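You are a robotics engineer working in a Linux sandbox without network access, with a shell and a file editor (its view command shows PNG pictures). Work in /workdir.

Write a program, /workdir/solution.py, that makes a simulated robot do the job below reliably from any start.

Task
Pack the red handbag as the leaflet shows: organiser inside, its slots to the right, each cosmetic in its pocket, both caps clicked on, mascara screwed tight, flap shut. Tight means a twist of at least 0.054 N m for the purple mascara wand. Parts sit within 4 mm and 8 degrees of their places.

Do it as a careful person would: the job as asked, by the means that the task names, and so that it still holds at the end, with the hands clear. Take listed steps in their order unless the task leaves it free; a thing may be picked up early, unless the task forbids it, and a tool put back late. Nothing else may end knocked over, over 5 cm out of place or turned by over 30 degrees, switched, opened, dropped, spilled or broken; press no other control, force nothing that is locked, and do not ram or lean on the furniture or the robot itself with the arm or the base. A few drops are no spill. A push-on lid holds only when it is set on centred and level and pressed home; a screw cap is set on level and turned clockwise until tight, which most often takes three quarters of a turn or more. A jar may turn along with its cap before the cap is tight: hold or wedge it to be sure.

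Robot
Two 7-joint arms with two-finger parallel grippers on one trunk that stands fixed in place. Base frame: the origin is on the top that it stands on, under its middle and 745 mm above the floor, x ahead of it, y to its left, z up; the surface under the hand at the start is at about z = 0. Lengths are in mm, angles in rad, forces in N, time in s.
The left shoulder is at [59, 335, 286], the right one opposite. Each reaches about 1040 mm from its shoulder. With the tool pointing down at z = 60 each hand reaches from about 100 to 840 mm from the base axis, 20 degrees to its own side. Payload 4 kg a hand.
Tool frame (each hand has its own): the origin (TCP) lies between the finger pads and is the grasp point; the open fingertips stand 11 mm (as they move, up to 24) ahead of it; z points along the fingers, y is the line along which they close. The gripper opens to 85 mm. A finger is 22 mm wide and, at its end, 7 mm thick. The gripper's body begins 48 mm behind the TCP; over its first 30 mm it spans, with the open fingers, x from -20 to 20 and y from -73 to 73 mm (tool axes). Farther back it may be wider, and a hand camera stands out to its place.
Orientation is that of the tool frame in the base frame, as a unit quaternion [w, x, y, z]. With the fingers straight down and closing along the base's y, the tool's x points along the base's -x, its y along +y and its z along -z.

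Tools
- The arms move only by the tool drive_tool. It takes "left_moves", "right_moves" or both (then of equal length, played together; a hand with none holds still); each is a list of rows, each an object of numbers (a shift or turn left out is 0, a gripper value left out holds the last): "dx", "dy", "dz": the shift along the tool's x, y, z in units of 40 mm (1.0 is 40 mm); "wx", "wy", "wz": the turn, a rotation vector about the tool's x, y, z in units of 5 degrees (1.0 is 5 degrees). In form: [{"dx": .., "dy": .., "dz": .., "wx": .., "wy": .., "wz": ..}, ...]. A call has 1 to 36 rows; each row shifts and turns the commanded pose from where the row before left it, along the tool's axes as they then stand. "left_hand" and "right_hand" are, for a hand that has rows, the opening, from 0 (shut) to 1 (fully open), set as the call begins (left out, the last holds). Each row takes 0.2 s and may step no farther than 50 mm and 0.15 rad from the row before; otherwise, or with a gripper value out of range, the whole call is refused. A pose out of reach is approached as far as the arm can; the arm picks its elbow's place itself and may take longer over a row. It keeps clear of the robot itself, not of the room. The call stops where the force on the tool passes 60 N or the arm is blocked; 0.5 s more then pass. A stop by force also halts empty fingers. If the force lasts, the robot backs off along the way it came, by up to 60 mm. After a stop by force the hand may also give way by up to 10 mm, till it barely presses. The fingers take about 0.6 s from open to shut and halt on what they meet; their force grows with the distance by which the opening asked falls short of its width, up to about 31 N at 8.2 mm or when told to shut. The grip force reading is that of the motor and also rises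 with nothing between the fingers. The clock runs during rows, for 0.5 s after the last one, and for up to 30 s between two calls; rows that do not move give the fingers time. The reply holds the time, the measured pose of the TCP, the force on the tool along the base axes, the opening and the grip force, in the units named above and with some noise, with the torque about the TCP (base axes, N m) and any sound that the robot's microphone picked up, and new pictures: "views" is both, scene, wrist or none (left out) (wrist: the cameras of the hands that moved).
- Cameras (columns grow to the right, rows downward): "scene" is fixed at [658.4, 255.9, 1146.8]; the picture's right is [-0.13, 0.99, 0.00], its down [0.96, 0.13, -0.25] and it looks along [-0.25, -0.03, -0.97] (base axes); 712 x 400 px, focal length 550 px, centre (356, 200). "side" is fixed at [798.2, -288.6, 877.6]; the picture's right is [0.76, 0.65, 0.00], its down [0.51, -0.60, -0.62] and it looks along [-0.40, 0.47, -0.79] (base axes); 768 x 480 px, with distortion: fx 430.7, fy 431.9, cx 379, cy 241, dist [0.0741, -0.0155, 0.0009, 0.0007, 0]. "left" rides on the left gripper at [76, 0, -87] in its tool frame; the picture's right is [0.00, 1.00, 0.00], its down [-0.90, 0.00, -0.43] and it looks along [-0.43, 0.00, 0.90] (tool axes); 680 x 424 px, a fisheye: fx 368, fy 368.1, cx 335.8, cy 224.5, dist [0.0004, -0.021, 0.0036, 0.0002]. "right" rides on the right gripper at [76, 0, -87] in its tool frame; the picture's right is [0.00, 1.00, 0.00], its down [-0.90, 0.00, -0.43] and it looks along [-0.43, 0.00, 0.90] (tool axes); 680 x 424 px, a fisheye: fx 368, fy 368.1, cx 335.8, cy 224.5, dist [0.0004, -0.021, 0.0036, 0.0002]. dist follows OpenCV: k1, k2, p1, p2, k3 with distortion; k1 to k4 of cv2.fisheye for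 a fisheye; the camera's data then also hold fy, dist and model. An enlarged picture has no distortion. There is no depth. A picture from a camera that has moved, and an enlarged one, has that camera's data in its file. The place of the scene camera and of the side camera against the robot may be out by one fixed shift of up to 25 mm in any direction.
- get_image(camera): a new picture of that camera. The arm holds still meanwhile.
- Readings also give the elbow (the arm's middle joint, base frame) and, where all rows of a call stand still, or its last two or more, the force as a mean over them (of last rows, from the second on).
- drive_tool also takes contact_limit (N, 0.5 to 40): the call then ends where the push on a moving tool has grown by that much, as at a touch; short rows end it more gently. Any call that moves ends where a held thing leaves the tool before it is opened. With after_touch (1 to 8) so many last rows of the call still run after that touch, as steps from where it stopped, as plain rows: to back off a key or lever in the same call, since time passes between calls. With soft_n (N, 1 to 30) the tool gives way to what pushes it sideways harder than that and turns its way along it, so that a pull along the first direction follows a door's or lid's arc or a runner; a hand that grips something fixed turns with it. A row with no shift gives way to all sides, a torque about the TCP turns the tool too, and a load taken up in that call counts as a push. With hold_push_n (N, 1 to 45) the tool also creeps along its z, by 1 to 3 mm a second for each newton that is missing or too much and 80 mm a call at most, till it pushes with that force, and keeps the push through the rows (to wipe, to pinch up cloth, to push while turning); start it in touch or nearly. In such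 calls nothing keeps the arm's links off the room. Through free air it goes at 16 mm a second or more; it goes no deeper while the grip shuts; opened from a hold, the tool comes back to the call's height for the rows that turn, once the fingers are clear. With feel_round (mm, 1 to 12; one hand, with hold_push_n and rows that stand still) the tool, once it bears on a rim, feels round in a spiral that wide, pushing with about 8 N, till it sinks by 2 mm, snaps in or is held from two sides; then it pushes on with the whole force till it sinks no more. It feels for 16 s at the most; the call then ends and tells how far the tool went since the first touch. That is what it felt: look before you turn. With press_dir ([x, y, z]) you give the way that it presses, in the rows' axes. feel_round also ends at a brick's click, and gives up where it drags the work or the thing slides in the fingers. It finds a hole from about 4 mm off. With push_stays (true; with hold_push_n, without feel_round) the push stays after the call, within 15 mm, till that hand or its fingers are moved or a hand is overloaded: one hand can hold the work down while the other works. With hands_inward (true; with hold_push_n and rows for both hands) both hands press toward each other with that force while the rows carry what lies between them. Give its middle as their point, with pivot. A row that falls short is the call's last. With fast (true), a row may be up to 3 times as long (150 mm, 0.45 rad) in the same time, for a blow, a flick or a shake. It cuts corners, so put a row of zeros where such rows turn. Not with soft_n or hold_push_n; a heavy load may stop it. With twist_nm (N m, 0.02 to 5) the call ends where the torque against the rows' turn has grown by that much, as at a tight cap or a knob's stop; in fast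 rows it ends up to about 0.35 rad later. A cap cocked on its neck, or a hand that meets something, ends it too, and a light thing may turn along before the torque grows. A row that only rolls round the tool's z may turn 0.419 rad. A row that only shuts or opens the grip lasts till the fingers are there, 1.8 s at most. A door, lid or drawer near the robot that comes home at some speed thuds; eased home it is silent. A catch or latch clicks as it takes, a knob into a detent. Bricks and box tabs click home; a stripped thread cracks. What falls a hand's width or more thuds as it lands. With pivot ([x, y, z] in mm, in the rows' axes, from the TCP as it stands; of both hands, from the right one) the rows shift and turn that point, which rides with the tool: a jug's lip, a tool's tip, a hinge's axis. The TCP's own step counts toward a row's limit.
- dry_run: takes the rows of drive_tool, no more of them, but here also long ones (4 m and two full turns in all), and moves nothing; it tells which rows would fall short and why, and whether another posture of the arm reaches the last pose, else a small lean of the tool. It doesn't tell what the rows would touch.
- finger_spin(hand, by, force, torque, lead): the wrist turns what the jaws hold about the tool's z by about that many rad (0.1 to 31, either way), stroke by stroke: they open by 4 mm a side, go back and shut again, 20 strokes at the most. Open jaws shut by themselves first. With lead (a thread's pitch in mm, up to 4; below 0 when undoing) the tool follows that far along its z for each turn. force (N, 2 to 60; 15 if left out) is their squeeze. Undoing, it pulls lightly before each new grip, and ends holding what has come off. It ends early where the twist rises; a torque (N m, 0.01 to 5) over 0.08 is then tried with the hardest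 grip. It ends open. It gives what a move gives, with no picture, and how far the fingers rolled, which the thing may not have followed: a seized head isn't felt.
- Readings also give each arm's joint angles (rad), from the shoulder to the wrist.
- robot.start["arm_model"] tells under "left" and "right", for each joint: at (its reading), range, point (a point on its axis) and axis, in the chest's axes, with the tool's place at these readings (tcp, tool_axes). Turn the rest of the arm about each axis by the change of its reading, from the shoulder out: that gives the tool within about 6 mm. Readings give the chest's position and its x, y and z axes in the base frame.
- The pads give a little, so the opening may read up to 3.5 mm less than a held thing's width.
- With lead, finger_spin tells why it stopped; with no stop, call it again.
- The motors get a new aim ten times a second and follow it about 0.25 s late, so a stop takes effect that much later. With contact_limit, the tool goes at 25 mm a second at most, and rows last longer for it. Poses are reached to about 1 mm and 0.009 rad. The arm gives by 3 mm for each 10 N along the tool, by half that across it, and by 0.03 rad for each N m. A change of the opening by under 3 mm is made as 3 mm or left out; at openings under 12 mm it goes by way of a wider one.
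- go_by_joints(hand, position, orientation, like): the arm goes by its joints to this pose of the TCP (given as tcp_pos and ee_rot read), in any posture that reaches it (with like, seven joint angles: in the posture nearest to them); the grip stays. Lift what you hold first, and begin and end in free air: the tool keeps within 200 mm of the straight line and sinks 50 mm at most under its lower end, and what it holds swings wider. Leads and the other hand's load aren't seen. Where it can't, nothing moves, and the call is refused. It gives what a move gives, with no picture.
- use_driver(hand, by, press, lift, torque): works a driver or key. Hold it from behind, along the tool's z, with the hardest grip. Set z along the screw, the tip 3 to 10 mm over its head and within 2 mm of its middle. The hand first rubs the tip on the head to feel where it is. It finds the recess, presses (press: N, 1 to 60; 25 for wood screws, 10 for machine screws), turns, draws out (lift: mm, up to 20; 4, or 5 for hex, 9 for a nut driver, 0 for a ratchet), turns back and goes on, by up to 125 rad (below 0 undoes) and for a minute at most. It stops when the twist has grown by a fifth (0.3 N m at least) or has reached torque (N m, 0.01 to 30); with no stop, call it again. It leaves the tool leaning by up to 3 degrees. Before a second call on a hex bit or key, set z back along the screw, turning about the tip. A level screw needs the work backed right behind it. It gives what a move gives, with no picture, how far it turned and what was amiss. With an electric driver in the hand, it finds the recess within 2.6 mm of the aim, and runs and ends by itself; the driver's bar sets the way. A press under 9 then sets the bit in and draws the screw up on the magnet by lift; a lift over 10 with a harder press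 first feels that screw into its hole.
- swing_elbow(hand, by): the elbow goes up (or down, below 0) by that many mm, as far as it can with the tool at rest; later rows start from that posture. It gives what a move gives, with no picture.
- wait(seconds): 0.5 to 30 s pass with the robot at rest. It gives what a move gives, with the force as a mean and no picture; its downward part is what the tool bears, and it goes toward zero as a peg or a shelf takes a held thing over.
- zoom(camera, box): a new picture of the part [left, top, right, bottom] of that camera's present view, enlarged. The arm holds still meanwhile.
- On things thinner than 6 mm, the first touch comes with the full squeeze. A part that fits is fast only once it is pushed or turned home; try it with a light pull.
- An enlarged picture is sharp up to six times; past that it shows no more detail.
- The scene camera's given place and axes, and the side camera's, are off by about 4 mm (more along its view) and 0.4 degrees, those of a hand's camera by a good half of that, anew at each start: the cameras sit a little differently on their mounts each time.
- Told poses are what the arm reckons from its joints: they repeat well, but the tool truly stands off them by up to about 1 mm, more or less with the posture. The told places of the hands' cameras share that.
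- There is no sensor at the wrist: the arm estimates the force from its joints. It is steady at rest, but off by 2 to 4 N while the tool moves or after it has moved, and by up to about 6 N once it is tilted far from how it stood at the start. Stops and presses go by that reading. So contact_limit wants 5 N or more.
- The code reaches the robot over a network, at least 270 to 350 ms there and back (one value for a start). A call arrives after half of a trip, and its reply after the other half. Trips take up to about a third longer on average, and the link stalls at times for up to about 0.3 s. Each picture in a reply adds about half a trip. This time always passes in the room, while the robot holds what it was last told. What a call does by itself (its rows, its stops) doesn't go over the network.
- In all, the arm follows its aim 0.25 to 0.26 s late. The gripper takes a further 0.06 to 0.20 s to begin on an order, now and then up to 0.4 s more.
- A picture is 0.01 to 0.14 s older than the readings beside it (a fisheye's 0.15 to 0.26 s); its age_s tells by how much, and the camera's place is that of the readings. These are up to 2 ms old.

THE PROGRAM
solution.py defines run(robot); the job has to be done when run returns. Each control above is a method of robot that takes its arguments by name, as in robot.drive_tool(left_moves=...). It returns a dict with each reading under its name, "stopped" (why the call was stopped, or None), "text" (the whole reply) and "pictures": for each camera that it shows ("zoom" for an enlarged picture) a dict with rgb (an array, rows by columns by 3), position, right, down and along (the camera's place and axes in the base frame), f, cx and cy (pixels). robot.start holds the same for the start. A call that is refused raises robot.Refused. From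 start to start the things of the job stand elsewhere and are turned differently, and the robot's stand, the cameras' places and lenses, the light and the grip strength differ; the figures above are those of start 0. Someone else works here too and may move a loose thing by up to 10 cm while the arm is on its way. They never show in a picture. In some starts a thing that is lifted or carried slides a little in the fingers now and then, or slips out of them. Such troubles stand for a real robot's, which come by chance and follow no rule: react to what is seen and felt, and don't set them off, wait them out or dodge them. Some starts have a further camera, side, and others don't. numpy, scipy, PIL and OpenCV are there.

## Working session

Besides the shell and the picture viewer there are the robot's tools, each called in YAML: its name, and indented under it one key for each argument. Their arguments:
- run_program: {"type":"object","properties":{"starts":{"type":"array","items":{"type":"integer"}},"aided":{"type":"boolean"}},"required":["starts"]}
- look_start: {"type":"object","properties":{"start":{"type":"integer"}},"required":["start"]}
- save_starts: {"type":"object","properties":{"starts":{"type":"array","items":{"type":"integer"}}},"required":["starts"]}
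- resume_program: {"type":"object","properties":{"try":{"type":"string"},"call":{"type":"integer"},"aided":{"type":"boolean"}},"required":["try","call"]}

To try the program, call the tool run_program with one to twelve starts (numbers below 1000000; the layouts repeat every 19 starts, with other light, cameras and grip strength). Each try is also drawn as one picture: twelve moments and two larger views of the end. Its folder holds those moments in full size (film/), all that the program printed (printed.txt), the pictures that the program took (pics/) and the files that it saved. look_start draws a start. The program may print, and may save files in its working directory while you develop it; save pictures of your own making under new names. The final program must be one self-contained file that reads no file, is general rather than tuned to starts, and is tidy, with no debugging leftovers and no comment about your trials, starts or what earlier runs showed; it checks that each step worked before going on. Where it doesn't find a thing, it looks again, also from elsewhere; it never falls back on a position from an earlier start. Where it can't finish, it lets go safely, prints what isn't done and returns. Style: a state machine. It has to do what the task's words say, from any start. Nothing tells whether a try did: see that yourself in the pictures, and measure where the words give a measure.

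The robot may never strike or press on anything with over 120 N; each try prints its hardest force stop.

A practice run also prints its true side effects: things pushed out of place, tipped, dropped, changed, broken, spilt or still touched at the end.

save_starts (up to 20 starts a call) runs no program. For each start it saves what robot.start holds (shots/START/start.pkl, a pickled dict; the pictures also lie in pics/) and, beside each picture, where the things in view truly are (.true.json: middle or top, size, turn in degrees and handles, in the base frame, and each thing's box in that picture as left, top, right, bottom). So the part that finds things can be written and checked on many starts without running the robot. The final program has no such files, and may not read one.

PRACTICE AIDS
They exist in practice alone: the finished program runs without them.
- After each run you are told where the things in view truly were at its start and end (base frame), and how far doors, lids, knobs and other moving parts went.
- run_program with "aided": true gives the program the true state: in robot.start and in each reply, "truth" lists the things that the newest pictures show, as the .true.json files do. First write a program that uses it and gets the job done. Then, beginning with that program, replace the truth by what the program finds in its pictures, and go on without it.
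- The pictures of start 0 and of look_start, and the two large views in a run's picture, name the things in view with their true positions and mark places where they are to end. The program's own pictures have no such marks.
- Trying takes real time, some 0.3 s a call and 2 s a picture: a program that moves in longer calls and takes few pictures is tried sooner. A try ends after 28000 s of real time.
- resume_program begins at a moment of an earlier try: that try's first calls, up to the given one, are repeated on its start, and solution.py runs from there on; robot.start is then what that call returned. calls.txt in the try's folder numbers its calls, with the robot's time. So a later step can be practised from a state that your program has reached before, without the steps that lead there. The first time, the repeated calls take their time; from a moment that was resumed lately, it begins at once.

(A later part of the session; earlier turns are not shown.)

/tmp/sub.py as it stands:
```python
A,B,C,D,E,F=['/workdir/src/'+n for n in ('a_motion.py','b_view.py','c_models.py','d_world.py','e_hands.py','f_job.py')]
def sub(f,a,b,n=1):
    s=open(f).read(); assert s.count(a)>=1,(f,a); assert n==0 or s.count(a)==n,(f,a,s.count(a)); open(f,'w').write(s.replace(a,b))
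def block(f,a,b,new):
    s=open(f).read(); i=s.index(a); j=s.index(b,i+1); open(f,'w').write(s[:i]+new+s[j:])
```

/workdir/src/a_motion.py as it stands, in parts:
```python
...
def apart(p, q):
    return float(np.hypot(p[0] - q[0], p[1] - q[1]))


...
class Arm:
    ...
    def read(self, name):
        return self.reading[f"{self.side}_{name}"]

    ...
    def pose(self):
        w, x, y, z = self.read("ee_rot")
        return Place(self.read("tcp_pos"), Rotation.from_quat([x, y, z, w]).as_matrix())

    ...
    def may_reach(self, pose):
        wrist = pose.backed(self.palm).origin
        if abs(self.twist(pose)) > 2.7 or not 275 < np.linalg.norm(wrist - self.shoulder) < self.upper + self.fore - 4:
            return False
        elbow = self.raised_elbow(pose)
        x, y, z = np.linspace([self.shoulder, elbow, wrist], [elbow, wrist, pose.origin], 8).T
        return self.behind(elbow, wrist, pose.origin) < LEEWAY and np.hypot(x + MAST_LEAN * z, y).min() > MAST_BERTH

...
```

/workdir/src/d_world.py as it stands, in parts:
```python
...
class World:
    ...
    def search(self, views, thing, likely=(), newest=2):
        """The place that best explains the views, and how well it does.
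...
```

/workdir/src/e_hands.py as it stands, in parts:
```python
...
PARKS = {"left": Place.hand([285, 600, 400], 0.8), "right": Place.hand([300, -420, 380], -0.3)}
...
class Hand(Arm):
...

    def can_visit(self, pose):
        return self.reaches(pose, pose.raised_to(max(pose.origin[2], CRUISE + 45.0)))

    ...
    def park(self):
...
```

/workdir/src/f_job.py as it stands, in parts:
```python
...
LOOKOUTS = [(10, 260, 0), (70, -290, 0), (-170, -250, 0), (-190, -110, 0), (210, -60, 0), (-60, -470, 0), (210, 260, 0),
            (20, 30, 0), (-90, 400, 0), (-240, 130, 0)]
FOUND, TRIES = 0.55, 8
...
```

```bash
cd /workdir && cp old/sol_066.py solution.py; grep -n -i -B14 -A4 "force" runs/068_start2/log.txt | grep -v "contact_limit.*touch" | cut -c1-250 | head -70; echo; grep -n -A75 "CHAOS dropped perfume" runs/068_start14/log.txt | grep -v "shot\|search perfume -> None" | cut -c1-220 | head -60
```

```text
83- #23 drive l 9 {'contact_limit': 6.0} [263.1, 55.5, 117.2] F [-0.6, -0.7, -0.2] op 22.4 E [163, 216, 678]   t 68.1
84- #24 drive l 1 {'left_hand': 0.0} [263.2, 55.5, 117.3] F [-0.1, -0.4, -0.2] op 7.9 E [163, 216, 678]   t 69.5
85- #25 drive l 8  [263.3, 55.5, 246.3] F [-1.5, -1.1, -2.0] op 7.9 E [105, 286, 702]   t 71.9
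86-== INSERT organiser call 25 t 71.9
87- #26 drive l 4  [262.5, 56.0, 350.5] F [-1.9, -2.0, -1.4] op 7.9 E [84, 311, 706]   t 73.8
88- #27 drive l 9  [305.9, 314.7, 350.3] F [0.2, -0.9, -2.0] op 7.9 E [1, 368, 701]   t 76.6
89- #28 drive l 3  [306.1, 314.5, 270.4] F [-1.0, -1.4, -2.5] op 7.9 E [21, 356, 704]   t 78.0
90- #29 shot 10 left 
91-    hold organiser shift [-0.5 -0.1  0.4] turn [ 0.2 -0.3  0. ] share 0.97 agree 0.90  true-old(tool) [0.8 0.2 0.1] tilt 0 ov037 (0.3s)
92-    refit handbag [315.1 314.7 120.6] 0.7 share 0.72 moved [-0.8 -0.2  0. ] TRUE [366.0, 314.0, 80.0] 91.0 t0 ov038 (0.0s)
93- #30 drive l 3  [366.6, 315.2, 269.9] F [-1.9, -1.7, -1.4] op 7.9 E [80, 327, 706]   t 80.3
94- #31 drive l 4  [364.3, 315.9, 242.2] F [-1.1, -1.6, -3.0] op 7.9 E [90, 323, 705]   t 81.9
95- #32 drive l 2  [364.1, 315.7, 236.1] F [-0.1, -0.4, -3.6] op 7.9 E [94, 321, 705]   t 83.2
96- #33 drive l 36 {'contact_limit': 6.0} [364.3, 315.3, 128.3] F [-2.1, -1.2, -2.0] op 7.9 E [177, 295, 689]   t 91.4
97: #34 drive l 4 {'contact_limit': 6.0} [365.0, 314.9, 123.6] F [-1.4, -2.1, -0.5] op 7.9 E [182, 293, 687] stopped in row 4 (left hand): the force on the tool changed by as much as was asked; the commanded pose now lies on the row's line, as far al
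98- #35 drive l 1 {'left_hand': 0.33} [364.9, 314.9, 123.5] F [-0.8, -1.9, -1.9] op 28.4 E [182, 293, 687]   t 94.4
99- #36 drive l 4  [364.9, 315.0, 175.4] F [-2.0, -2.7, -0.6] op 28.4 E [136, 306, 699]   t 96.1
100-== CHECK organiser call 36 t 96.1
101-== CENTRE organiser call 36 t 96.1
--
140- #60 shot 15 left 
141-    refit organiser [365.  314.5  78. ] 0.9 share 0.78 moved [ 0.4 -0.4  0. ] TRUE [366.0, 315.0, 78.0] 91.0 t0 ov046 (0.0s)
142-    borne_out perfume 0.55 (0.0s)
143-== CHOOSE perfume call 60 t 134.6
144-== GRASP mascara call 60 t 134.6
145-    plan mascara left cost 0.04 direct True tcp [384.  55.  80.] psi 76 axis [ 0.  0. -1.] open 30 out 1 landing None (0.3s)
146- #61 drive l 27 {'left_hand': 0.35} [384.8, 54.2, 187.6] F [-0.1, -2.0, -1.2] op 30.0 E [140, 159, 662]   t 141.9
147- #62 drive l 2  [383.5, 56.4, 149.5] F [-0.9, -2.3, -1.5] op 30.0 E [152, 144, 652]   t 143.2
148- #63 shot 16 left 
149-    refit mascara [383.   54.5  41. ] 0.7 share 0.91 moved [-0.8 -0.6  0. ] TRUE [384.0, 55.0, 41.0] 91.0 t0 ov047 (0.0s)
150- #64 drive l 9 {'contact_limit': 15.0} [383.4, 54.9, 109.7] F [1.0, -1.8, -0.7] op 30.0 E [167, 125, 637]   t 146.5
151- #65 drive l 9 {'contact_limit': 6.0} [382.8, 53.1, 80.5] F [-0.9, -1.9, -0.9] op 30.0 E [183, 113, 625]   t 149.1
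152- #66 drive l 1 {'left_hand': 0.0} [382.7, 53.1, 80.5] F [-1.2, -1.9, -0.6] op 15.8 E [183, 113, 625]   t 150.6
153- #67 drive l 3  [383.3, 53.5, 89.2] F [-0.8, -2.3, -0.7] op 15.8 E [179, 116, 628]   t 152.1
154: #68 drive l 10 {'contact_limit': 8.0} [386.0, 77.3, 85.3] F [0.4, -1.9, -0.9] op 15.8 E [244, 217, 647] stopped in row 10 (left hand): the force on the tool passed its limit at 60 N (the readings are from after the stop); the commanded pose is n
155- #69 drive l 1 {'left_hand': 0.66} [386.0, 77.3, 85.1] F [0.4, -1.9, -0.8] op 56.4 E [244, 217, 647]   t 157.0
156- #70 wait l 0 {'seconds': 1.0} [386.0, 77.2, 85.1] F [0.5, -2.0, -0.7] op 56.4 E [244, 217, 647]   t 158.8
157- #71 drive l 4  [388.4, 100.9, 151.0] F [1.5, -1.9, -1.5] op 56.4 E [195, 245, 675]   t 160.5
158- #72 shot 17 left 
--
180- #83 drive l 3  [421.3, 114.5, 113.2] F [0.1, 0.8, 0.2] op 29.7 E [320, 374, 613]   t 189.1
181- #84 shot 21 left 
182-    refit mascara [401.2  78.   30. ] LY 80 share 0.78 moved [ 0.2 -0.2  0. ] TRUE [402.0, 78.0, 30.0] 170.0 t90 ov051 (0.0s)
183- #85 drive l 9 {'contact_limit': 15.0} [412.8, 97.8, 78.7] F [1.6, -0.7, -0.6] op 29.7 E [343, 366, 595]   t 192.3
184- #86 drive l 9 {'contact_limit': 6.0} [406.6, 84.3, 52.8] F [-0.7, 0.4, -1.0] op 29.7 E [361, 357, 579]   t 194.9
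185- #87 drive l 1 {'left_hand': 0.0} [406.8, 84.5, 53.0] F [-0.3, 0.1, -1.2] op 15.5 E [361, 357, 579]   t 196.3
186- #88 drive l 8  [406.4, 84.5, 179.7] F [0.8, -2.8, -1.1] op 15.5 E [276, 358, 646]   t 198.8
187-== SET_DOWN mascara call 88 t 198.8
188- #89 drive l 2  [407.0, 84.6, 196.0] F [0.6, -0.5, -1.6] op 15.5 E [267, 358, 651]   t 200.1
189- #90 drive l 31  [416.6, 636.1, 222.3] F [-1.4, -1.6, -2.1] op 15.5 E [218, 620, 547]   t 207.4
190- #91 drive l 4  [419.4, 635.3, 95.2] F [-1.9, 0.2, -1.8] op 15.5 E [240, 662, 472]   t 209.1
191- #92 shot 22 left 
192-    hold mascara shift [-0.7 -0.2 -0. ] turn [-0.  -0.1  0. ] share 0.73 agree 0.74  true-old(tool) [-1.2  0.1 -0.1] tilt 1 ov052 (0.2s)
193- #93 drive l 3  [419.2, 636.1, 72.1] F [-1.9, -0.2, -3.5] op 15.5 E [244, 668, 457]   t 211.2
194: #94 drive l 10 {'contact_limit': 6.0} [419.3, 636.1, 59.7] F [0.7, -0.3, -2.1] op 15.5 E [245, 673, 446] stopped in row 10 (left hand): the force on the tool changed by as much as was asked; the commanded pose now lies on the row's line, as far 
195- #95 drive l 1 {'left_hand': 0.32} [419.3, 636.0, 59.6] F [0.8, -0.2, -3.0] op 27.7 E [245, 672, 446]   t 215.4
196- #96 drive l 4  [392.1, 681.1, 87.5] F [-0.2, 0.2, -1.2] op 27.7 E [220, 686, 444]   t 217.1
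197-== GRASP mascara call 96 t 217.1
198-    plan mascara left cost 0.00 direct True tcp [431. 616.  92.] psi 91 axis [ 0.  0. -1.] open 30 out 1 landing None (0.1s)
--
330- #184 drive l 8  [461.2, 125.5, 184.1] F [0.2, -1.9, -2.4] op 22.8 E [220, 234, 663]   t 389.1
331-== INSERT perfume cap call 184 t 389.1
332- #185 drive l 2  [461.1, 125.4, 198.4] F [0.0, -2.0, -1.1] op 22.8 E [214, 238, 666]   t 390.4
333- #186 drive l 7  [364.5, 284.0, 197.5] F [0.2, -3.3, -1.1] op 22.8 E [119, 317, 702]   t 392.6
334- #187 drive l 2  [365.3, 284.8, 184.5] F [-0.4, -3.0, -0.7] op 22.8 E [130, 313, 700]   t 393.9
335- #188 shot 39 left 
336-    hold perfume cap shift [-0.2  0.  -0. ] turn [-0. -0. -0.] share 0.30 agree 0.71  true-old(tool) [-0.2  0.4 -1.5] tilt 0 ov070 (0.2s)
337-    refit organiser [364.8 315.1  78. ] 1.0 share 0.90 moved [-0.  -0.5  0. ] TRUE [366.0, 315.0, 78.0] 91.0 t0 ov071 (0.0s)
338- #189 drive l 2  [364.6, 284.4, 169.3] F [-1.7, -2.8, 0.2] op 22.8 E [141, 310, 698]   t 395.9
339- #190 shot 40 left 

133:CHAOS dropped perfume False {'name': 'teal perfume spray', 'centre': [134.0, -363.0, 11.0], 'size': [23.0, 23.0, 80.0], 'yaw': -144.0, 'tilt': 90, 'foot_top_z': [-2.0, 25.0]}
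134-!! TROUBLE CHAOS perfume tilt 90
135-== RECOVER perfume call 58 t 136.8
136-== FIND perfume call 58 t 136.8
137- #59 drive l 5 {'left_hand': 1.0} [492.8, -21.8, 333.9] F [0.7, 0.0, -1.6] op 85.1 E [226, 233, 660]   t 139.3
139-    search perfume -> perfume [388.6 138.5  50. ] -0.8 0.10 TRUE [134.0, -363.0, 11.0] -144.0 t90 (0.1s)
140- #61 drive l 7 {'left_hand': 1.0} [380.7, 186.4, 334.6] F [0.8, 0.3, -1.9] op 85.1 E [68, 333, 707]   t 142.4
142-    search perfume -> perfume [385.8 138.6  50. ] -0.8 0.15 TRUE [134.0, -363.0, 11.0] -144.0 t90 (0.3s)
143- #63 drive l 5 {'left_hand': 1.0} [437.0, 85.8, 333.0] F [-0.6, 1.2, -1.4] op 85.1 E [164, 294, 692]   t 146.3
145-    search perfume -> perfume [386.2 141.1  50. ] -0.8 0.10 TRUE [134.0, -363.0, 11.0] -144.0 t90 (0.3s)
146- #65 drive l 7 {'left_hand': 1.0} [326.1, -101.5, 333.6] F [0.6, 1.7, -2.1] op 85.1 E [190, 219, 671]   t 151.1
148-    search perfume -> perfume [388.8 135.6  58.7] -0.8 0.12 TRUE [134.0, -363.0, 11.0] -144.0 t90 (0.4s)
149- #67 drive l 7 {'left_hand': 1.0} [222.3, 120.2, 333.7] F [1.6, -0.5, -2.2] op 85.1 E [21, 355, 704]   t 156.6
151-    search perfume -> perfume [387.3 140.4  50. ] -0.8 0.08 TRUE [134.0, -363.0, 11.0] -144.0 t90 (0.4s)
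152- #69 drive l 12 {'left_hand': 1.0} [569.7, 314.1, 335.1] F [0.3, 1.0, -2.2] op 85.1 E [254, 334, 659]   t 163.8
154-    search perfume -> perfume [387.7 139.6  50. ] -0.8 0.08 TRUE [134.0, -363.0, 11.0] -144.0 t90 (0.5s)
155- #71 drive l 10 {'left_hand': 1.0} [210.5, 251.4, 334.3] F [2.3, -1.1, -2.1] op 85.1 E [-23, 353, 698]   t 171.3
157-    search perfume -> perfume [387.3 140.4  50. ] -0.8 0.08 TRUE [134.0, -363.0, 11.0] -144.0 t90 (0.6s)
158- #73 drive l 7 {'left_hand': 1.0} [400.4, 404.5, 334.0] F [1.5, -0.9, -2.4] op 85.1 E [157, 346, 695]   t 178.6
160-    search perfume -> perfume [387.3 140.4  50. ] -0.8 0.08 TRUE [134.0, -363.0, 11.0] -144.0 t90 (0.6s)
161- #75 drive l 11 {'left_hand': 1.0} [100.9, 501.6, 335.3] F [1.3, 0.8, -0.9] op 85.1 E [-25, 278, 695]   t 187.1
163-    search perfume -> perfume [387.3 140.4  50. ] -0.8 0.08 TRUE [134.0, -363.0, 11.0] -144.0 t90 (0.7s)
164- #77 drive l 17 {'left_hand': 1.0} [568.4, 633.9, 331.8] F [0.4, 0.1, -1.3] op 85.1 E [341, 498, 550]   t 197.7
166-    search perfume -> perfume [387.3 140.4  50. ] -0.8 0.08 TRUE [134.0, -363.0, 11.0] -144.0 t90 (0.7s)
167- #79 drive l 9 {'left_hand': 1.0} [361.2, 633.9, 334.2] F [0.2, 0.4, -1.7] op 85.1 E [228, 424, 660]   t 206.8
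169-    search perfume -> perfume [387.3 140.4  50. ] -0.8 0.08 TRUE [134.0, -363.0, 11.0] -144.0 t90 (0.8s)
170- #81 drive l 5 {'left_hand': 1.0} [254.6, 769.4, 335.7] F [0.8, 0.7, -1.5] op 85.1 E [212, 527, 625]   t 216.5
172-    search perfume -> perfume [387.3 140.4  50. ] -0.8 0.08 TRUE [134.0, -363.0, 11.0] -144.0 t90 (0.8s)
173-!! TROUBLE the perfume is not to be seen
174-== RECOVER perfume call 82 t 216.5
175-== FIND perfume call 82 t 216.5
176- #83 drive l 3 {'left_hand': 1.0} [225.4, 807.0, 333.8] F [0.4, -0.2, -2.3] op 85.1 E [197, 567, 605]   t 225.5
178-    search perfume -> perfume [387.3 140.4  50. ] -0.8 0.08 TRUE [134.0, -363.0, 11.0] -144.0 t90 (0.1s)
179- #85 drive l 22 {'left_hand': 1.0} [429.8, 160.5, 333.4] F [1.9, 0.1, -2.0] op 85.1 E [209, 263, 674]   t 232.7
181-    search perfume -> perfume [388.2 141.8  50. ] -0.8 0.12 TRUE [134.0, -363.0, 11.0] -144.0 t90 (0.1s)
182- #87 drive l 19 {'left_hand': 1.0} [264.6, 775.1, 334.5] F [0.5, -0.1, -0.7] op 85.1 E [197, 546, 620]   t 240.7
184-    search perfume -> perfume [387.3 140.4  50. ] -0.8 0.08 TRUE [134.0, -363.0, 11.0] -144.0 t90 (0.1s)
185- #89 drive l 6 {'left_hand': 1.0} [382.4, 639.2, 334.3] F [0.8, 0.5, -1.5] op 85.1 E [234, 459, 647]   t 245.7
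187-    search perfume -> perfume [387.3 140.4  50. ] -0.8 0.08 TRUE [134.0, -363.0, 11.0] -144.0 t90 (0.2s)
188- #91 drive l 10 {'left_hand': 1.0} [114.1, 508.5, 334.2] F [1.3, 0.2, -1.6] op 85.1 E [18, 298, 703]   t 251.8
190-    search perfume -> perfume [387.3 140.4  50. ] -0.8 0.08 TRUE [134.0, -363.0, 11.0] -144.0 t90 (0.2s)
191- #93 drive l 14 {'left_hand': 1.0} [567.9, 634.6, 332.8] F [0.3, -1.0, -1.7] op 85.1 E [330, 510, 554]   t 259.2
193-    search perfume -> perfume [387.3 140.4  50. ] -0.8 0.08 TRUE [134.0, -363.0, 11.0] -144.0 t90 (0.3s)
194- #95 drive l 11 {'left_hand': 1.0} [395.1, 406.3, 334.0] F [0.4, 1.2, -1.7] op 85.1 E [147, 344, 697]   t 266.7
196-    search perfume -> perfume [387.3 140.4  50. ] -0.8 0.08 TRUE [134.0, -363.0, 11.0] -144.0 t90 (0.3s)
197- #97 drive l 10 {'left_hand': 1.0} [218.1, 239.0, 334.7] F [1.8, 0.7, -2.5] op 85.1 E [10, 350, 703]   t 274.9
199-    search perfume -> perfume [ 132.  -356.8   11.5] LY 125 0.62 TRUE [134.0, -363.0, 11.0] -144.0 t90 (1.2s)
201-== GRASP perfume call 98 t 274.9
202-    plan none (0.3s)
203-!! TROUBLE no hand can get at the perfume
204-== RECOVER perfume call 98 t 274.9
205-== FIND perfume call 98 t 274.9
206- #99 drive l 19 {'left_hand': 1.0} [245.4, -370.8, 323.2] F [8.3, 8.5, -4.7] op 85.1 E [206, 63, 576]   t 286.4
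207- #100 drive l 2  [244.1, -371.8, 331.9] F [0.5, 5.5, -3.1] op 84.7 E [211, 56, 567] stopped in row 2 (left hand): the arm was blocked (hand on the other arm); the commanded pose is now the measured one stopped in row
208- #101 drive l 11  [143.1, 46.9, 361.3] F [1.1, -0.3, -1.6] op 85.1 E [58, 347, 706]   t 291.7
```

View /workdir/runs/068_start10/film.png

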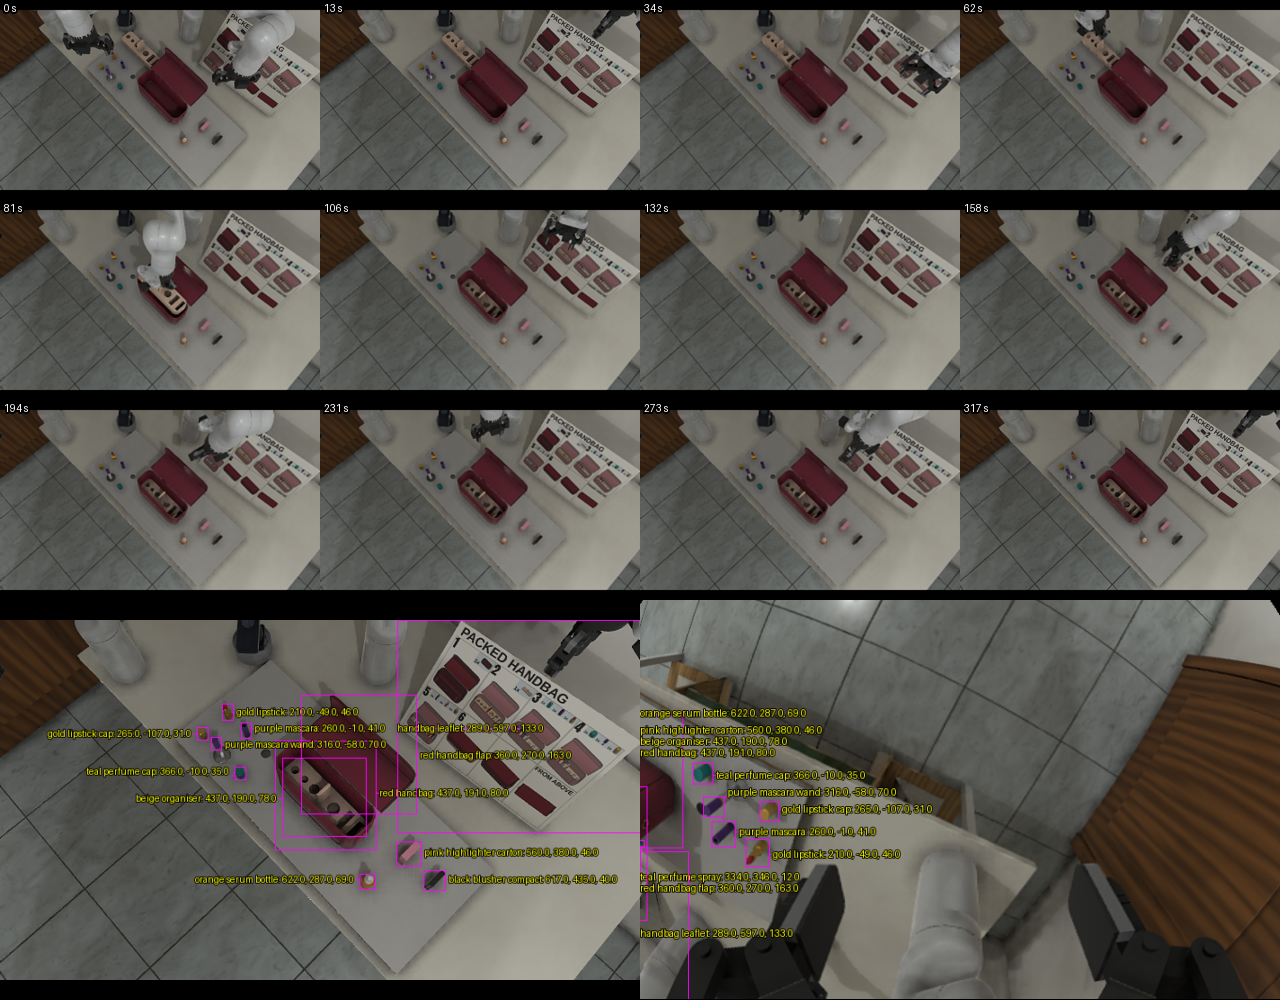

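```bash
cd /workdir && sed -n 140,321p src/a_motion.py; sed -n '206,275p' runs/068_start14/log.txt | grep -v "shot" | cut -c1-260; grep -l "on the other arm\|arm was blocked" runs/*/log.txt | tr '\n' ' '
```

```text
class Arm:
    """One arm, moved to poses in the base frame."""

    def __init__(self, robot, side):
        self.robot, self.side = robot, side
        self.reading, self.sounds = robot.start, []
        model = robot.start["arm_model"][side]
        chest = np.array(robot.start["chest position"], float)
        self.zero = np.array(model["at"])
        self.limits = np.array(model["range"])
        self.points = np.array(model["point"]) + chest
        self.axes = unit(model["axis"])
        self.tool = Place(np.array(model["tcp"]) + chest, np.array(model["tool_axes"]).T)
        self.shoulder, self.front = self.points[1], heading(0.0)
        self.upper, self.fore, self.palm = np.linalg.norm(np.diff([*self.points[1::2], self.tool.origin], axis=0), axis=1)
        self.sign = 1.0 if side == "right" else -1.0

    def read(self, name):
        return self.reading[f"{self.side}_{name}"]

    @property
    def pose(self):
        w, x, y, z = self.read("ee_rot")
        return Place(self.read("tcp_pos"), Rotation.from_quat([x, y, z, w]).as_matrix())

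    @property
    def opening(self):
        return self.read("opening")

    @property
    def lift(self):
        """The upward force on the tool."""
        return self.read("contact_force")[2]

    def heard(self, *sounds):
        """Whether one of these was heard since the sounds were last cleared."""
        return any(sound in line for sound in sounds for line in self.sounds)

    def ask(self, name, **arguments):
        try:
            reply = getattr(self.robot, name)(**arguments)
        except self.robot.Refused as refusal:
            raise Refusal(f"{name} was refused: {refusal}") from refusal
        self.sounds += [line for line in reply["text"].splitlines() if "heard" in line]
        return reply

    def call(self, name, **arguments):
        self.reading = self.ask(name, **arguments)

    def forward(self, joints):
        """The tool's place, and the joints' points and axes, at these joint angles."""
        turn, shift, points, axes = np.eye(3), np.zeros(3), [], []
        for point, axis, angle in zip(self.points, self.axes, joints - self.zero):
            points.append(turn @ point + shift)
            axes.append(turn @ axis)
            turn = turn @ rotvec(axis * angle)
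            shift = points[-1] - turn @ point
        return Place(shift, turn) @ self.tool, np.array(points), np.array(axes)

    def slopes(self, joints, pose):
        """How the tool shifts and turns with each joint, and the shift and turn by which it misses the pose."""
        tool, points, axes = self.forward(joints)
        shifts = np.cross(axes, tool.origin - points)
        return np.r_[shifts.T, axes.T], np.r_[tool.origin - pose.origin, unrot(tool.axes @ pose.axes.T)]

    def radial(self, p):
        return bearing(p - self.shoulder)

    def twist(self, pose):
        """The wrist's roll at this pose: zero with the camera facing away from the shoulder."""
        return wrap(pose.psi - self.radial(pose.origin))

    def posture(self, pose, roll=None):
        """Joint angles with the elbow up for this pose, the last near roll if given, and by how much they miss it."""
        low, high = self.limits[:, 0] + 0.1, self.limits[:, 1] - 0.1
        radial = self.radial(pose.backed(self.palm).origin)
        roll = self.sign * wrap(pose.psi - radial) if roll is None else roll
        seed = np.clip([self.sign * radial, 0.5, 0, 1.7, 0, 0.9, roll], low + 1e-3, high - 1e-3)
        scale, weights = np.repeat([1.0, 300.0], 3), np.array([0.1, 0.1, 1.0, 0.1, 0.2, 0.1, 0.05])
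        fit = least_squares(lambda joints: np.r_[scale * self.slopes(joints, pose)[1], weights * (joints - seed)], seed,
                            lambda joints: np.r_[scale[:, None] * self.slopes(joints, pose)[0], np.diag(weights)],
                            bounds=(low, high), max_nfev=30)
        return fit.x, float(np.linalg.norm(fit.fun[:6]))

    def raised_elbow(self, pose):
        """Where the elbow is when it is as high as this pose lets it be."""
        line = pose.backed(self.palm).origin - self.shoulder
        span, way = np.linalg.norm(line), unit(line)
        along = min(self.upper, (span**2 + self.upper**2 - self.fore**2) / (2 * span))
        return self.shoulder + along * way + np.sqrt(self.upper**2 - along**2) * unit(UP - way[2] * way)

    def behind(self, *points):
        return float(((self.shoulder - np.array(points)) @ self.front).max())

    def may_reach(self, pose):
        wrist = pose.backed(self.palm).origin
        if abs(self.twist(pose)) > 2.7 or not 275 < np.linalg.norm(wrist - self.shoulder) < self.upper + self.fore - 4:
            return False
        elbow = self.raised_elbow(pose)
        x, y, z = np.linspace([self.shoulder, elbow, wrist], [elbow, wrist, pose.origin], 8).T
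        return self.behind(elbow, wrist, pose.origin) < LEEWAY and np.hypot(x + MAST_LEAN * z, y).min() > MAST_BERTH

    def reaches(self, *poses):
        return all(map(self.may_reach, poses)) and all(self.posture(pose)[1] < 1.0 for pose in poses)

    def jump(self, pose):
        """Go by the joints, through free air, into the elbow-up posture."""
        x, y, z, w = Rotation.from_matrix(pose.axes).as_quat()
        self.call("go_by_joints", hand=self.side, position=pose.origin.tolist(), orientation=[w, x, y, z],
                  like=self.posture(pose)[0].tolist())

    def foresee(self, poses):
        """On the way through the poses: whether the elbow swings too far back, and whether the arm is strained at all."""
        joints, back, cramped = np.array(self.read("joint angles")), -np.inf, False
        scale = np.repeat([0.001, 1.0], 3)
        for pose in poses:
            for _ in range(3):
                slopes, miss = self.slopes(joints, pose)
                slopes = scale[:, None] * slopes
                joints = joints - slopes.T @ np.linalg.solve(slopes @ slopes.T + 1e-4 * np.eye(6), scale * miss)
            elbow = self.forward(joints)[1][3]
            if self.behind(elbow) > self.behind(self.read("elbow")) + 5.0:
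                back = max(back, self.behind(elbow))
            cramped |= elbow[2] < self.shoulder[2] or (np.abs(joints) > self.limits[:, 1] + 0.02)[3:].any()
        return back > LEEWAY_UTMOST, back > LEEWAY_PASSING or cramped

    def sag(self):
        """How far the elbow is from where it is highest."""
        return float(np.linalg.norm(self.raised_elbow(self.pose) - self.read("elbow")))

    def raise_elbow(self, slack=40.0):
        if self.sag() > slack:
            self.call("swing_elbow", hand=self.side, by=300.0)

    def prepare(self, poses):
        """Raise the elbow if the way through the poses calls for it; gives what is then foreseen."""
        if not self.foresee(poses)[1]:
            return False, False
        self.raise_elbow()
        return self.foresee(poses)

    def swing(self, start, goal):
        """Poses between these two, through which the joints move evenly."""
        first, last = self.posture(start, self.read("joint angles")[6])[0], self.posture(goal)[0]
        count = int(np.ceil(np.abs(last - first).max() / 0.27))
        return [self.forward(joints)[0] for joints in np.linspace(first, last, count + 1)[1:-1]]

    def drive(self, rows, opening=None, **options):
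        """Play rows of (shift, turn) in the tool's axes; tell whether none was stopped."""
        moves = [dict(zip(("dx", "dy", "dz", "wx", "wy", "wz"), (np.array(row) / ([40] * 3 + [np.radians(5)] * 3)).tolist()))
                 for row in rows]
        if opening is not None:
            options[f"{self.side}_hand"] = float(np.clip(opening / 85.0, 0.0, 1.0))
        for first in range(0, len(moves), 36):
            self.call("drive_tool", **{f"{self.side}_moves": moves[first:first + 36]}, **options)
            if self.reading["stopped"]:
                return False
        return True

    def follow(self, poses, rest=1, **options):
        """Pass through these poses, a row each, and stand still for some more rows; tell whether the last was reached."""
        if self.prepare(poses)[0]:
            raise Trouble(f"the {self.side} elbow has no room")
        steps = [a.inverse() @ b for a, b in zip([self.pose] + poses, poses)]
        rows = [np.r_[step.origin, unrot(step.axes)] for step in steps] + [np.zeros(6)] * rest
        return self.drive(rows, **options) and self.off(poses[-1]) < 8.0

    def go(self, *goals, step=45.0, **options):
        """The same along straight lines through the goals, with a row of rest at each corner."""
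        corners = [self.pose] + [goal for goal in goals for _ in range(2)]
        return self.follow(between(corners[:-1], step), **options)

    def off(self, goal):
        """How far the hand is from the goal, counting 100 mm for each rad."""
        miss = goal.inverse() @ self.pose
        return float(np.linalg.norm(np.r_[miss.origin, 100 * unrot(miss.axes)]))

    def grip(self, opening):
        """Set the jaws and give the opening they came to."""
        self.drive([np.zeros(6)], opening)
        return self.opening
 #99 drive l 19 {'left_hand': 1.0} [245.4, -370.8, 323.2] F [8.3, 8.5, -4.7] op 85.1 E [206, 63, 576]   t 286.4
 #100 drive l 2  [244.1, -371.8, 331.9] F [0.5, 5.5, -3.1] op 84.7 E [211, 56, 567] stopped in row 2 (left hand): the arm was blocked (hand on the other arm); the commanded pose is now the measured one stopped in row 2 (left hand): the arm was blocked (hand on
 #101 drive l 11  [143.1, 46.9, 361.3] F [1.1, -0.3, -1.6] op 85.1 E [58, 347, 706]   t 291.7
 #102 go_by l 0  [136.7, 44.5, 359.8] F [0.8, 0.0, -1.1] op 85.1 E [59, 345, 706]   t 293.1
!! TROUBLE go_by_joints was refused: it found no way there; nothing moved
== RECOVER perfume call 102 t 293.1
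== FIND perfume call 102 t 293.1
 #103 drive l 5 {'left_hand': 1.0} [158.4, 85.6, 334.7] F [0.0, 0.0, -1.5] op 85.1 E [13, 414, 695]   t 295.6
    search perfume -> perfume [387.3 140.4  50. ] -0.8 0.08 TRUE [134.0, -363.0, 11.0] -144.0 t90 (0.1s)
 #105 drive l 7 {'left_hand': 1.0} [379.0, 186.2, 333.7] F [-0.1, 0.4, -1.7] op 85.1 E [63, 335, 707]   t 298.9
    search perfume -> perfume [385.4 139.1  50. ] -0.8 0.14 TRUE [134.0, -363.0, 11.0] -144.0 t90 (0.3s)
 #107 drive l 7 {'left_hand': 1.0} [212.4, 125.3, 334.0] F [1.1, 0.3, -0.9] op 85.1 E [12, 399, 698]   t 303.1
    search perfume -> perfume [387.3 140.4  50. ] -0.8 0.08 TRUE [134.0, -363.0, 11.0] -144.0 t90 (0.3s)
 #109 drive l 5 {'left_hand': 1.0} [208.1, 254.4, 335.1] F [0.4, 0.9, -1.7] op 85.1 E [-14, 424, 689]   t 307.5
    search perfume -> perfume [387.3 140.4  50. ] -0.8 0.08 TRUE [134.0, -363.0, 11.0] -144.0 t90 (0.3s)
 #111 drive l 14 {'left_hand': 1.0} [346.6, -132.2, 333.7] F [2.1, 0.1, -1.7] op 85.1 E [203, 89, 600]   t 314.6
    search perfume -> perfume [ 146.1 -376.6   11.5] LY -50 0.59 TRUE [134.0, -363.0, 11.0] -144.0 t90 (1.1s)
 #113 drive l 9 {'left_hand': 1.0} [306.1, -427.2, 179.8] F [1.4, 0.4, -1.4] op 85.1 E [224, -25, 443]   t 321.9
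 #114 drive l 2  [306.7, -427.7, 137.1] F [1.1, 0.0, -1.1] op 85.1 E [216, -30, 438]   t 323.4
 #116 drive l 2  [306.3, -427.9, 181.7] F [0.6, 0.1, -2.1] op 85.1 E [220, -24, 447]   t 325.5
    NEAR robot -20
 #117 drive l 11 {'left_hand': 1.0} [115.5, -200.9, 179.7] F [0.5, 0.0, -1.3] op 85.1 E [74, 138, 660]   t 329.0
 #118 drive l 2  [114.9, -200.8, 136.4] F [0.2, 0.8, -1.1] op 85.1 E [88, 113, 645]   t 330.4
    search perfume -> perfume [ 144.3 -377.7   11.5] LY -54 0.67 TRUE [134.0, -363.0, 11.0] -144.0 t90 (1.7s)
    refit perfume [ 144.5 -377.5   11.5] LY -54 share 0.32 moved [0.3 0.3 0. ] TRUE [134.0, -363.0, 11.0] -144.0 t90 ov043 (0.1s)
== GRASP perfume call 119 t 330.4
    plan perfume left cost 8.38 direct False tcp [ 153. -377.   31.] psi -54 axis [-0.28 -0.2  -0.94] open 31 out 3 landing perfume [280.7  31.9  33.5] LY 125 (1.9s)
 #120 drive l 3  [114.7, -201.1, 190.8] F [0.6, -0.8, -2.4] op 85.1 E [70, 145, 664]   t 337.2
    NEAR robot -53
 #121 drive l 13 {'left_hand': 0.36} [123.6, -272.1, 201.6] F [0.8, 1.0, -2.6] op 31.2 E [68, 80, 624]  left hand out of reach, approached as far as the arm can: row 4 (row 4: the arm would meet the other arm; short by 10.0 mm and 0.052 rad) t 339.0
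 #122 drive l 5  [123.5, -271.9, 232.5] F [1.5, 0.1, -1.7] op 31.2 E [67, 94, 634]  left hand out of reach, approached as far as the arm can: row 1 (row 1: the arm would meet the other arm; short by 10.0 mm and 0.0 rad) t 340.3
 #123 go_by l 0  [171.7, -362.1, 269.9] F [0.9, 0.7, -2.2] op 31.2 E [171, 0, 523]   t 345.8
 #124 drive l 3 {'left_hand': 0.36} [171.8, -362.8, 193.8] F [0.4, -1.0, -1.8] op 31.2 E [175, 0, 521]   t 347.3
 #125 drive l 4  [172.2, -362.6, 97.6] F [0.7, -0.1, -1.6] op 31.2 E [183, -13, 496]   t 349.1
    refit perfume [ 134.1 -362.3   11.5] LY 126 share 0.57 moved [ 1.2 -1.   0. ] TRUE [134.0, -363.0, 11.0] -144.0 t90 ov044 (0.0s)
    borne_out perfume 0.94 (0.0s)
 #127 drive l 10 {'contact_limit': 15.0} [162.8, -371.1, 58.9] F [0.8, 1.0, -2.2] op 31.2 E [180, -28, 471]   t 352.7
 #128 drive l 9 {'contact_limit': 6.0} [153.6, -377.3, 31.9] F [1.3, 1.4, -2.1] op 31.2 E [177, -37, 454]   t 355.5
 #129 drive l 1 {'left_hand': 0.0} [153.6, -377.0, 31.4] F [1.1, 0.9, -2.2] op 22.4 E [177, -36, 457]   t 356.8
 #130 drive l 15  [204.7, -378.7, 135.0] F [1.1, 0.6, -2.4] op 20.1 E [199, -22, 471]  left hand out of reach, approached as far as the arm can: row 12 (row 12: the arm would meet the other arm; short by 14.0 mm and 0.0 rad) t 360.2
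!! TROUBLE the left hand was held up on its way
== RECOVER perfume call 130 t 360.2
 #131 drive l 5  [204.7, -378.7, 134.6] F [1.1, 0.5, -2.4] op 20.1 E [199, -22, 471]  left hand out of reach, approached as far as the arm can: row 3 (row 3: the arm would meet the other arm; short by 23.0 mm and 0.0 rad) t 361.7
== SET_DOWN perfume call 131 t 361.7
 #132 drive l 3  [204.7, -378.6, 134.5] F [1.1, 0.4, -2.4] op 20.1 E [199, -22, 471]  left hand out of reach, approached as far as the arm can: row 1 (row 1: the arm would meet the other arm; short by 31.0 mm and 0.0 rad) t 362.8
 #133 drive l 6  [190.9, -309.3, 195.7] F [0.8, -0.6, -0.9] op 20.1 E [184, 40, 565]   t 365.0
 #134 drive l 11  [299.2, 16.5, 196.1] F [1.2, -0.2, -2.5] op 20.1 E [195, 245, 675]   t 368.3
 #135 drive l 4  [300.0, 16.4, 87.9] F [0.6, -1.1, -2.0] op 20.1 E [257, 207, 636]   t 370.1
    hold perfume shift [-0.   0.3 -0. ] turn [-0.   0.1 -0. ] share 0.35 agree 0.79 SLID true-old(tool) [-2.7  0.3  6.5] tilt 91 ov045 (0.4s)
 #137 drive l 3  [300.9, 17.5, 65.4] F [0.9, 0.0, -1.9] op 20.1 E [273, 200, 624]   t 372.6
 #138 drive l 10 {'contact_limit': 6.0} [300.6, 17.2, 59.2] F [1.7, 0.5, -1.0] op 19.8 E [278, 198, 621] stopped in row 7 (left hand): the force on the tool changed by as much as was asked; the commanded pose now lies on the row's line, as far along as the too
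 #139 drive l 1 {'left_hand': 0.4} [300.5, 17.2, 59.1] F [1.8, 0.0, -2.2] op 34.6 E [278, 198, 621]   t 376.3
 #140 drive l 4  [317.5, 29.4, 115.3] F [1.2, 0.7, -2.3] op 34.6 E [249, 224, 647]   t 378.0
== GRASP perfume call 140 t 378.0
    plan perfume right cost 3.16 direct False tcp [283.  29.  50.] psi -55 axis [ 0.34 -0.48 -0.81] open 37 out 1 landing perfume [280.7  31.9  62. ] -160.9 (1.9s)
 #141 drive l 3  [316.9, 28.6, 194.5] F [0.7, 0.0, -1.7] op 34.6 E [205, 249, 673]   t 381.5
 #142 drive l 19  [285.1, 600.4, 401.7] F [0.4, 0.8, -1.3] op 34.6 E [96, 349, 705]   t 386.4
 #143 drive r 20 {'right_hand': 0.44} [263.1, 61.9, 205.5] F [1.0, -0.9, 0.9] op 37.6 E [69, -58, 607]   t 391.7
 #144 drive r 5  [263.7, 62.7, 360.2] F [1.6, -0.2, -0.9] op 37.6 E [71, -96, 635]   t 393.7
 #145 go_by r 0  [258.6, 62.3, 359.9] F [2.3, 0.8, 0.0] op 37.6 E [70, -91, 632]   t 394.8
 #146 drive r 5 {'right_hand': 0.44} [259.3, 63.5, 189.3] F [0.7, -0.7, 0.6] op 37.6 E [69, -47, 597]   t 396.8
runs/030_start10/log.txt runs/030_start13/log.txt runs/030_start5/log.txt runs/068_start14/log.txt 
```

```bash
cd /workdir && python3 - <<'E'
import glob,re,numpy as np
P={'l':(300,-420),'r':(285,600)}
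res={}
for f in sorted(glob.glob('runs/0[56]*/log.txt')):
    st=int(re.search(r'start(\d+)',f).group(1))
    for m in re.finditer(r'#\d+ (?:drive|go_by) ([lr]) \d+ (?:\{.*?\})? ?\[([-\d.]+), ([-\d.]+), ([-\d.]+)\]',open(f).read()):
        h=m.group(1); p=[float(m.group(k)) for k in (2,3,4)]
        d=np.hypot(p[0]-P[h][0],p[1]-P[h][1])
        k=(h,f[5:-8])
        if d<res.get(k,(1e9,))[0]: res[k]=(round(d),p)
for h in 'lr':
    print(h,len([k for k in res if k[0]==h]))
    for k,v in sorted(((k,v) for k,v in res.items() if k[0]==h),key=lambda e:e[1][0])[:12]: print('  ',k[1],v)
E
```

```text
l 73
   068_start14 (9, [306.1, -427.2, 179.8])
   055_start109 (183, [278.7, -238.4, 90.6])
   053_start111 (207, [360.0, -221.4, 181.1])
   055_start113 (207, [336.8, -216.3, 181.0])
   065_start170 (207, [335.4, -216.1, 160.5])
   061_start170 (208, [335.2, -215.2, 191.2])
   055_start132 (209, [228.0, -223.6, 333.9])
   060_start165 (209, [336.0, -213.9, 181.6])
   065_start184 (209, [331.9, -213.1, 180.3])
   060_start164 (215, [464.9, -282.8, 177.5])
   053_start120 (220, [308.6, -199.7, 180.1])
   068_start16 (244, [320.9, -177.2, 335.2])
r 68
   056_start3 (293, [305.7, 307.8, 334.0])
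   053_start117 (295, [305.5, 306.2, 333.3])
   055_start4 (295, [304.6, 305.8, 335.4])
   056_start6 (295, [302.7, 305.1, 335.0])
   053_start118 (296, [303.8, 304.9, 334.6])
   056_start4 (296, [302.3, 304.1, 333.8])
   061_start174 (296, [306.9, 304.5, 335.2])
   060_start160 (297, [298.9, 303.4, 334.1])
   053_start120 (298, [300.4, 302.5, 333.9])
   053_start122 (301, [299.8, 299.5, 333.6])
   056_start9 (315, [273.8, 285.0, 334.4])
   060_start161 (318, [272.1, 282.3, 333.6])
```

```bash
cd /workdir && python3 - <<'E'
exec(open('/tmp/sub.py').read())
sub(E,'''    def can_visit(self, pose):
''','''    def may_reach(self, pose):
        """The other hand is parked whenever this one moves, and is given a wide berth."""
        clear = all(apart(pose.origin, park.origin) > 200.0 for side, park in PARKS.items() if side != self.side)
        return clear and super().may_reach(pose)

    def can_visit(self, pose):
''')
sub(F,"(20, 30, 0), (-90, 400, 0), (-240, 130, 0)]","(20, 30, 0), (-90, 400, 0), (-240, 130, 0), (-100, -680, 0)]")
E
cat /tmp/marg2.py | head -40; grep -n "SLID\|does not go\|feel_round" runs/068_*/log.txt | cut -c1-200 | head -30; grep -n -A28 "CHAOS dropped blusher" runs/068_start198/log.txt | cut -c1-230 | grep -v "^.*drive"; grep -h "hold " runs/068_*/log.txt | grep -o "true-old(tool) .* tilt [0-9]*" | awk '{print $NF}' | sort -n | uniq -c
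```

```text
exec(open('/tmp/why.py').read().split("if __name__")[0])
L=pickle.load(open('/tmp/leaf.pkl','rb')); rng=np.random.default_rng(0)
part=int(sys.argv[1])
for lay in range(part,19,2):
    for d in sorted(glob.glob('/workdir/runs/0[45]*_start*')+glob.glob('/workdir/runs/060_start*'),reverse=True):
        s=int(d.split('start')[1]); run=int(d[14:17])
        if s%19!=lay or run in (58,59) or not os.path.exists(d+'/states.pkl') or not os.path.exists(d+'/start.pkl'): continue
        S=states(run,s)
        if any(x['state']=='shut' and x['thing'] is None for x in S) and all(any(x['state']=='grasp' and x['thing']==t.name for x in S) for t in ORDER): break
    else: print(lay,'no run'); continue
    out=[]
    for name in [t.name for t in ORDER]:
        J=job_at(run,s,'grasp',name,0); th=ALL[name]; pl0=J.places[th]; board=J.places[BOARD]
        c,yaw=L[lay][:2]; J.places[LEAFLET]=board@Place.level([*c,0],np.radians(yaw))@Place([96.5+22,0,0])
        if isinstance(th,Slab) and np.cos(pl0.yaw-J.places[BAG].yaw)<0: pl0=pl0@ABOUT_TURN
        g0=J.planner.plan(th,pl0); costs=[]
        far=g0 is None or g0.cost>0.05
        for dx,dy in ((4,0),(-4,0),(0,4),(0,-4),(3,3),(-3,3),(3,-3),(-3,-3)) if far else ((2,2),(-2,-2),(2,-2),(-2,2)):
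            m=pl0.out(th.middle); t=Place.level(m+[dx,dy,0],rng.normal()*.04*lying(pl0))@Place(-m)
            pl=J.places[th]=t@pl0; g=J.planner.plan(th,pl); costs.append(np.inf if g is None else g.cost)
        if max(costs)>0.3: out.append('%s %s%.1f [%.1f..%.1f]%s'%(name,g0.hand.side[0] if g0 else '',g0.cost if g0 else np.inf,min(costs),max(costs),' NONE x%d'%np.isinf(costs).sum() if np.isinf(costs).any() else ''))
    rooms=[]
    for dx in (-4,0,4):
        J=job_at(run,s,'shut',None,0); J.places[LEAFLET]=board@Place.level([*c,0],np.radians(yaw))@Place([96.5+22,0,0]); J.places[BAG]=J.places[BAG]@Place([dx,0,0])
        rooms.append(len(J.flap_ways()))
    print(lay,run,s,'; '.join(out),'| flap ways',rooms,flush=True)
runs/068_start14/log.txt:263:    hold perfume shift [-0.   0.3 -0. ] turn [-0.   0.1 -0. ] share 0.35 agree 0.79 SLID true-old(tool) [-2.7  0.3  6.5] tilt 91 ov045 (0.4s)
runs/068_start16/log.txt:86:    hold organiser shift [-0.8  0.2  7.4] turn [-0.1 -0.5 -0.3] share 0.97 agree 0.91 SLID true-old(tool) [ 0.1 -0.5  7.1] tilt 0 ov029 (0.3s)
runs/068_start198/log.txt:95:    hold organiser shift [0.1 1.  5.5] turn [ 0.4 -0.1 -0.4] share 0.97 agree 0.91 SLID true-old(tool) [0.7 0.6 5.6] tilt 0 ov041 (0.3s)
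runs/068_start198/log.txt:232:    hold mascara shift [-0.1 -0.8 -0. ] turn [ 0.1 -0.  -0. ] share 0.28 agree 0.73 SLID true-old(tool) [-3.  -0.7  4.7] tilt 6 ov056 (0.2s)
runs/068_start198/log.txt:236:    hold mascara shift [-4.  -0.4 -0.1] turn [ 0.1 -4.5  0. ] share 0.40 agree 0.67 SLID true-old(tool) [-3.2 -0.3  5.3] tilt 5 ov058 (0.2s)
runs/068_start5/log.txt:607:    hold blusher compact shift [-0.1  1.  -5.8] turn [ 0.   0.  -0.1] share 0.56 agree 0.78 SLID true-old(tool) [-7.  -1.   1.7] tilt 0 ov093 (0.3s)
510:CHAOS dropped blusher compact True {'name': 'black blusher compact', 'centre': [315.0, 622.0, 44.0], 'size': [12.0, 44.0, 60.0], 'yaw': 86.0, 'tilt': 22, 'foot_top_z': [14.0, 75.0]}
511-!! TROUBLE CHAOS blusher compact tilt 22
512-== RECOVER blusher compact call 298 t 543.3
514-== FIND blusher compact call 299 t 545.6
516- #301 shot 64 left 
517-    search blusher compact -> blusher compact [311.8 611.   40. ] -3.9 0.96 TRUE [315.0, 622.0, 44.0] 86.0 t22 (0.7s)
520- #304 swing l 0 {'by': 300.0} [229.7, 747.4, 178.6] F [-0.1, 1.3, -0.6] op 84.0 E [216, 534, 619]  left hand out of reach, approached as far as the arm can: row 1 t 562.2
522- #306 shot 65 left 
526- #310 swing l 0 {'by': 300.0} [455.5, 538.7, 179.7] F [0.2, 0.1, 1.8] op 84.0 E [249, 502, 620]  left hand out of reach, approached as far as the arm can: row 1 t 578.7
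528- #312 shot 66 left 
529-    search blusher compact -> blusher compact [313.9 620.5  44.1] -3.2 0.93 TRUE [315.0, 622.0, 44.0] 86.0 t22 (1.5s)
530-    refit blusher compact [313.9 620.5  44.1] -3.1 share 0.88 moved [-0.   0.1  0. ] TRUE [315.0, 622.0, 44.0] 86.0 t22 ov093 (0.1s)
531-== GRASP blusher compact call 312 t 579.9
532-    plan blusher compact left cost 0.64 direct True tcp [314. 630.  81.] psi -93 axis [-0.02 -0.38 -0.93] open 58 out 1 landing None (0.1s)
536- #316 shot 67 left 
537-    refit blusher compact [314.1 620.3  44.1] -3.7 share 0.87 moved [ 0.1 -0.3  0. ] TRUE [315.0, 622.0, 44.0] 86.0 t22 ov094 (0.1s)
     35 0
     46 1
      4 2
      1 5
      1 6
      1 90
      1 91
```

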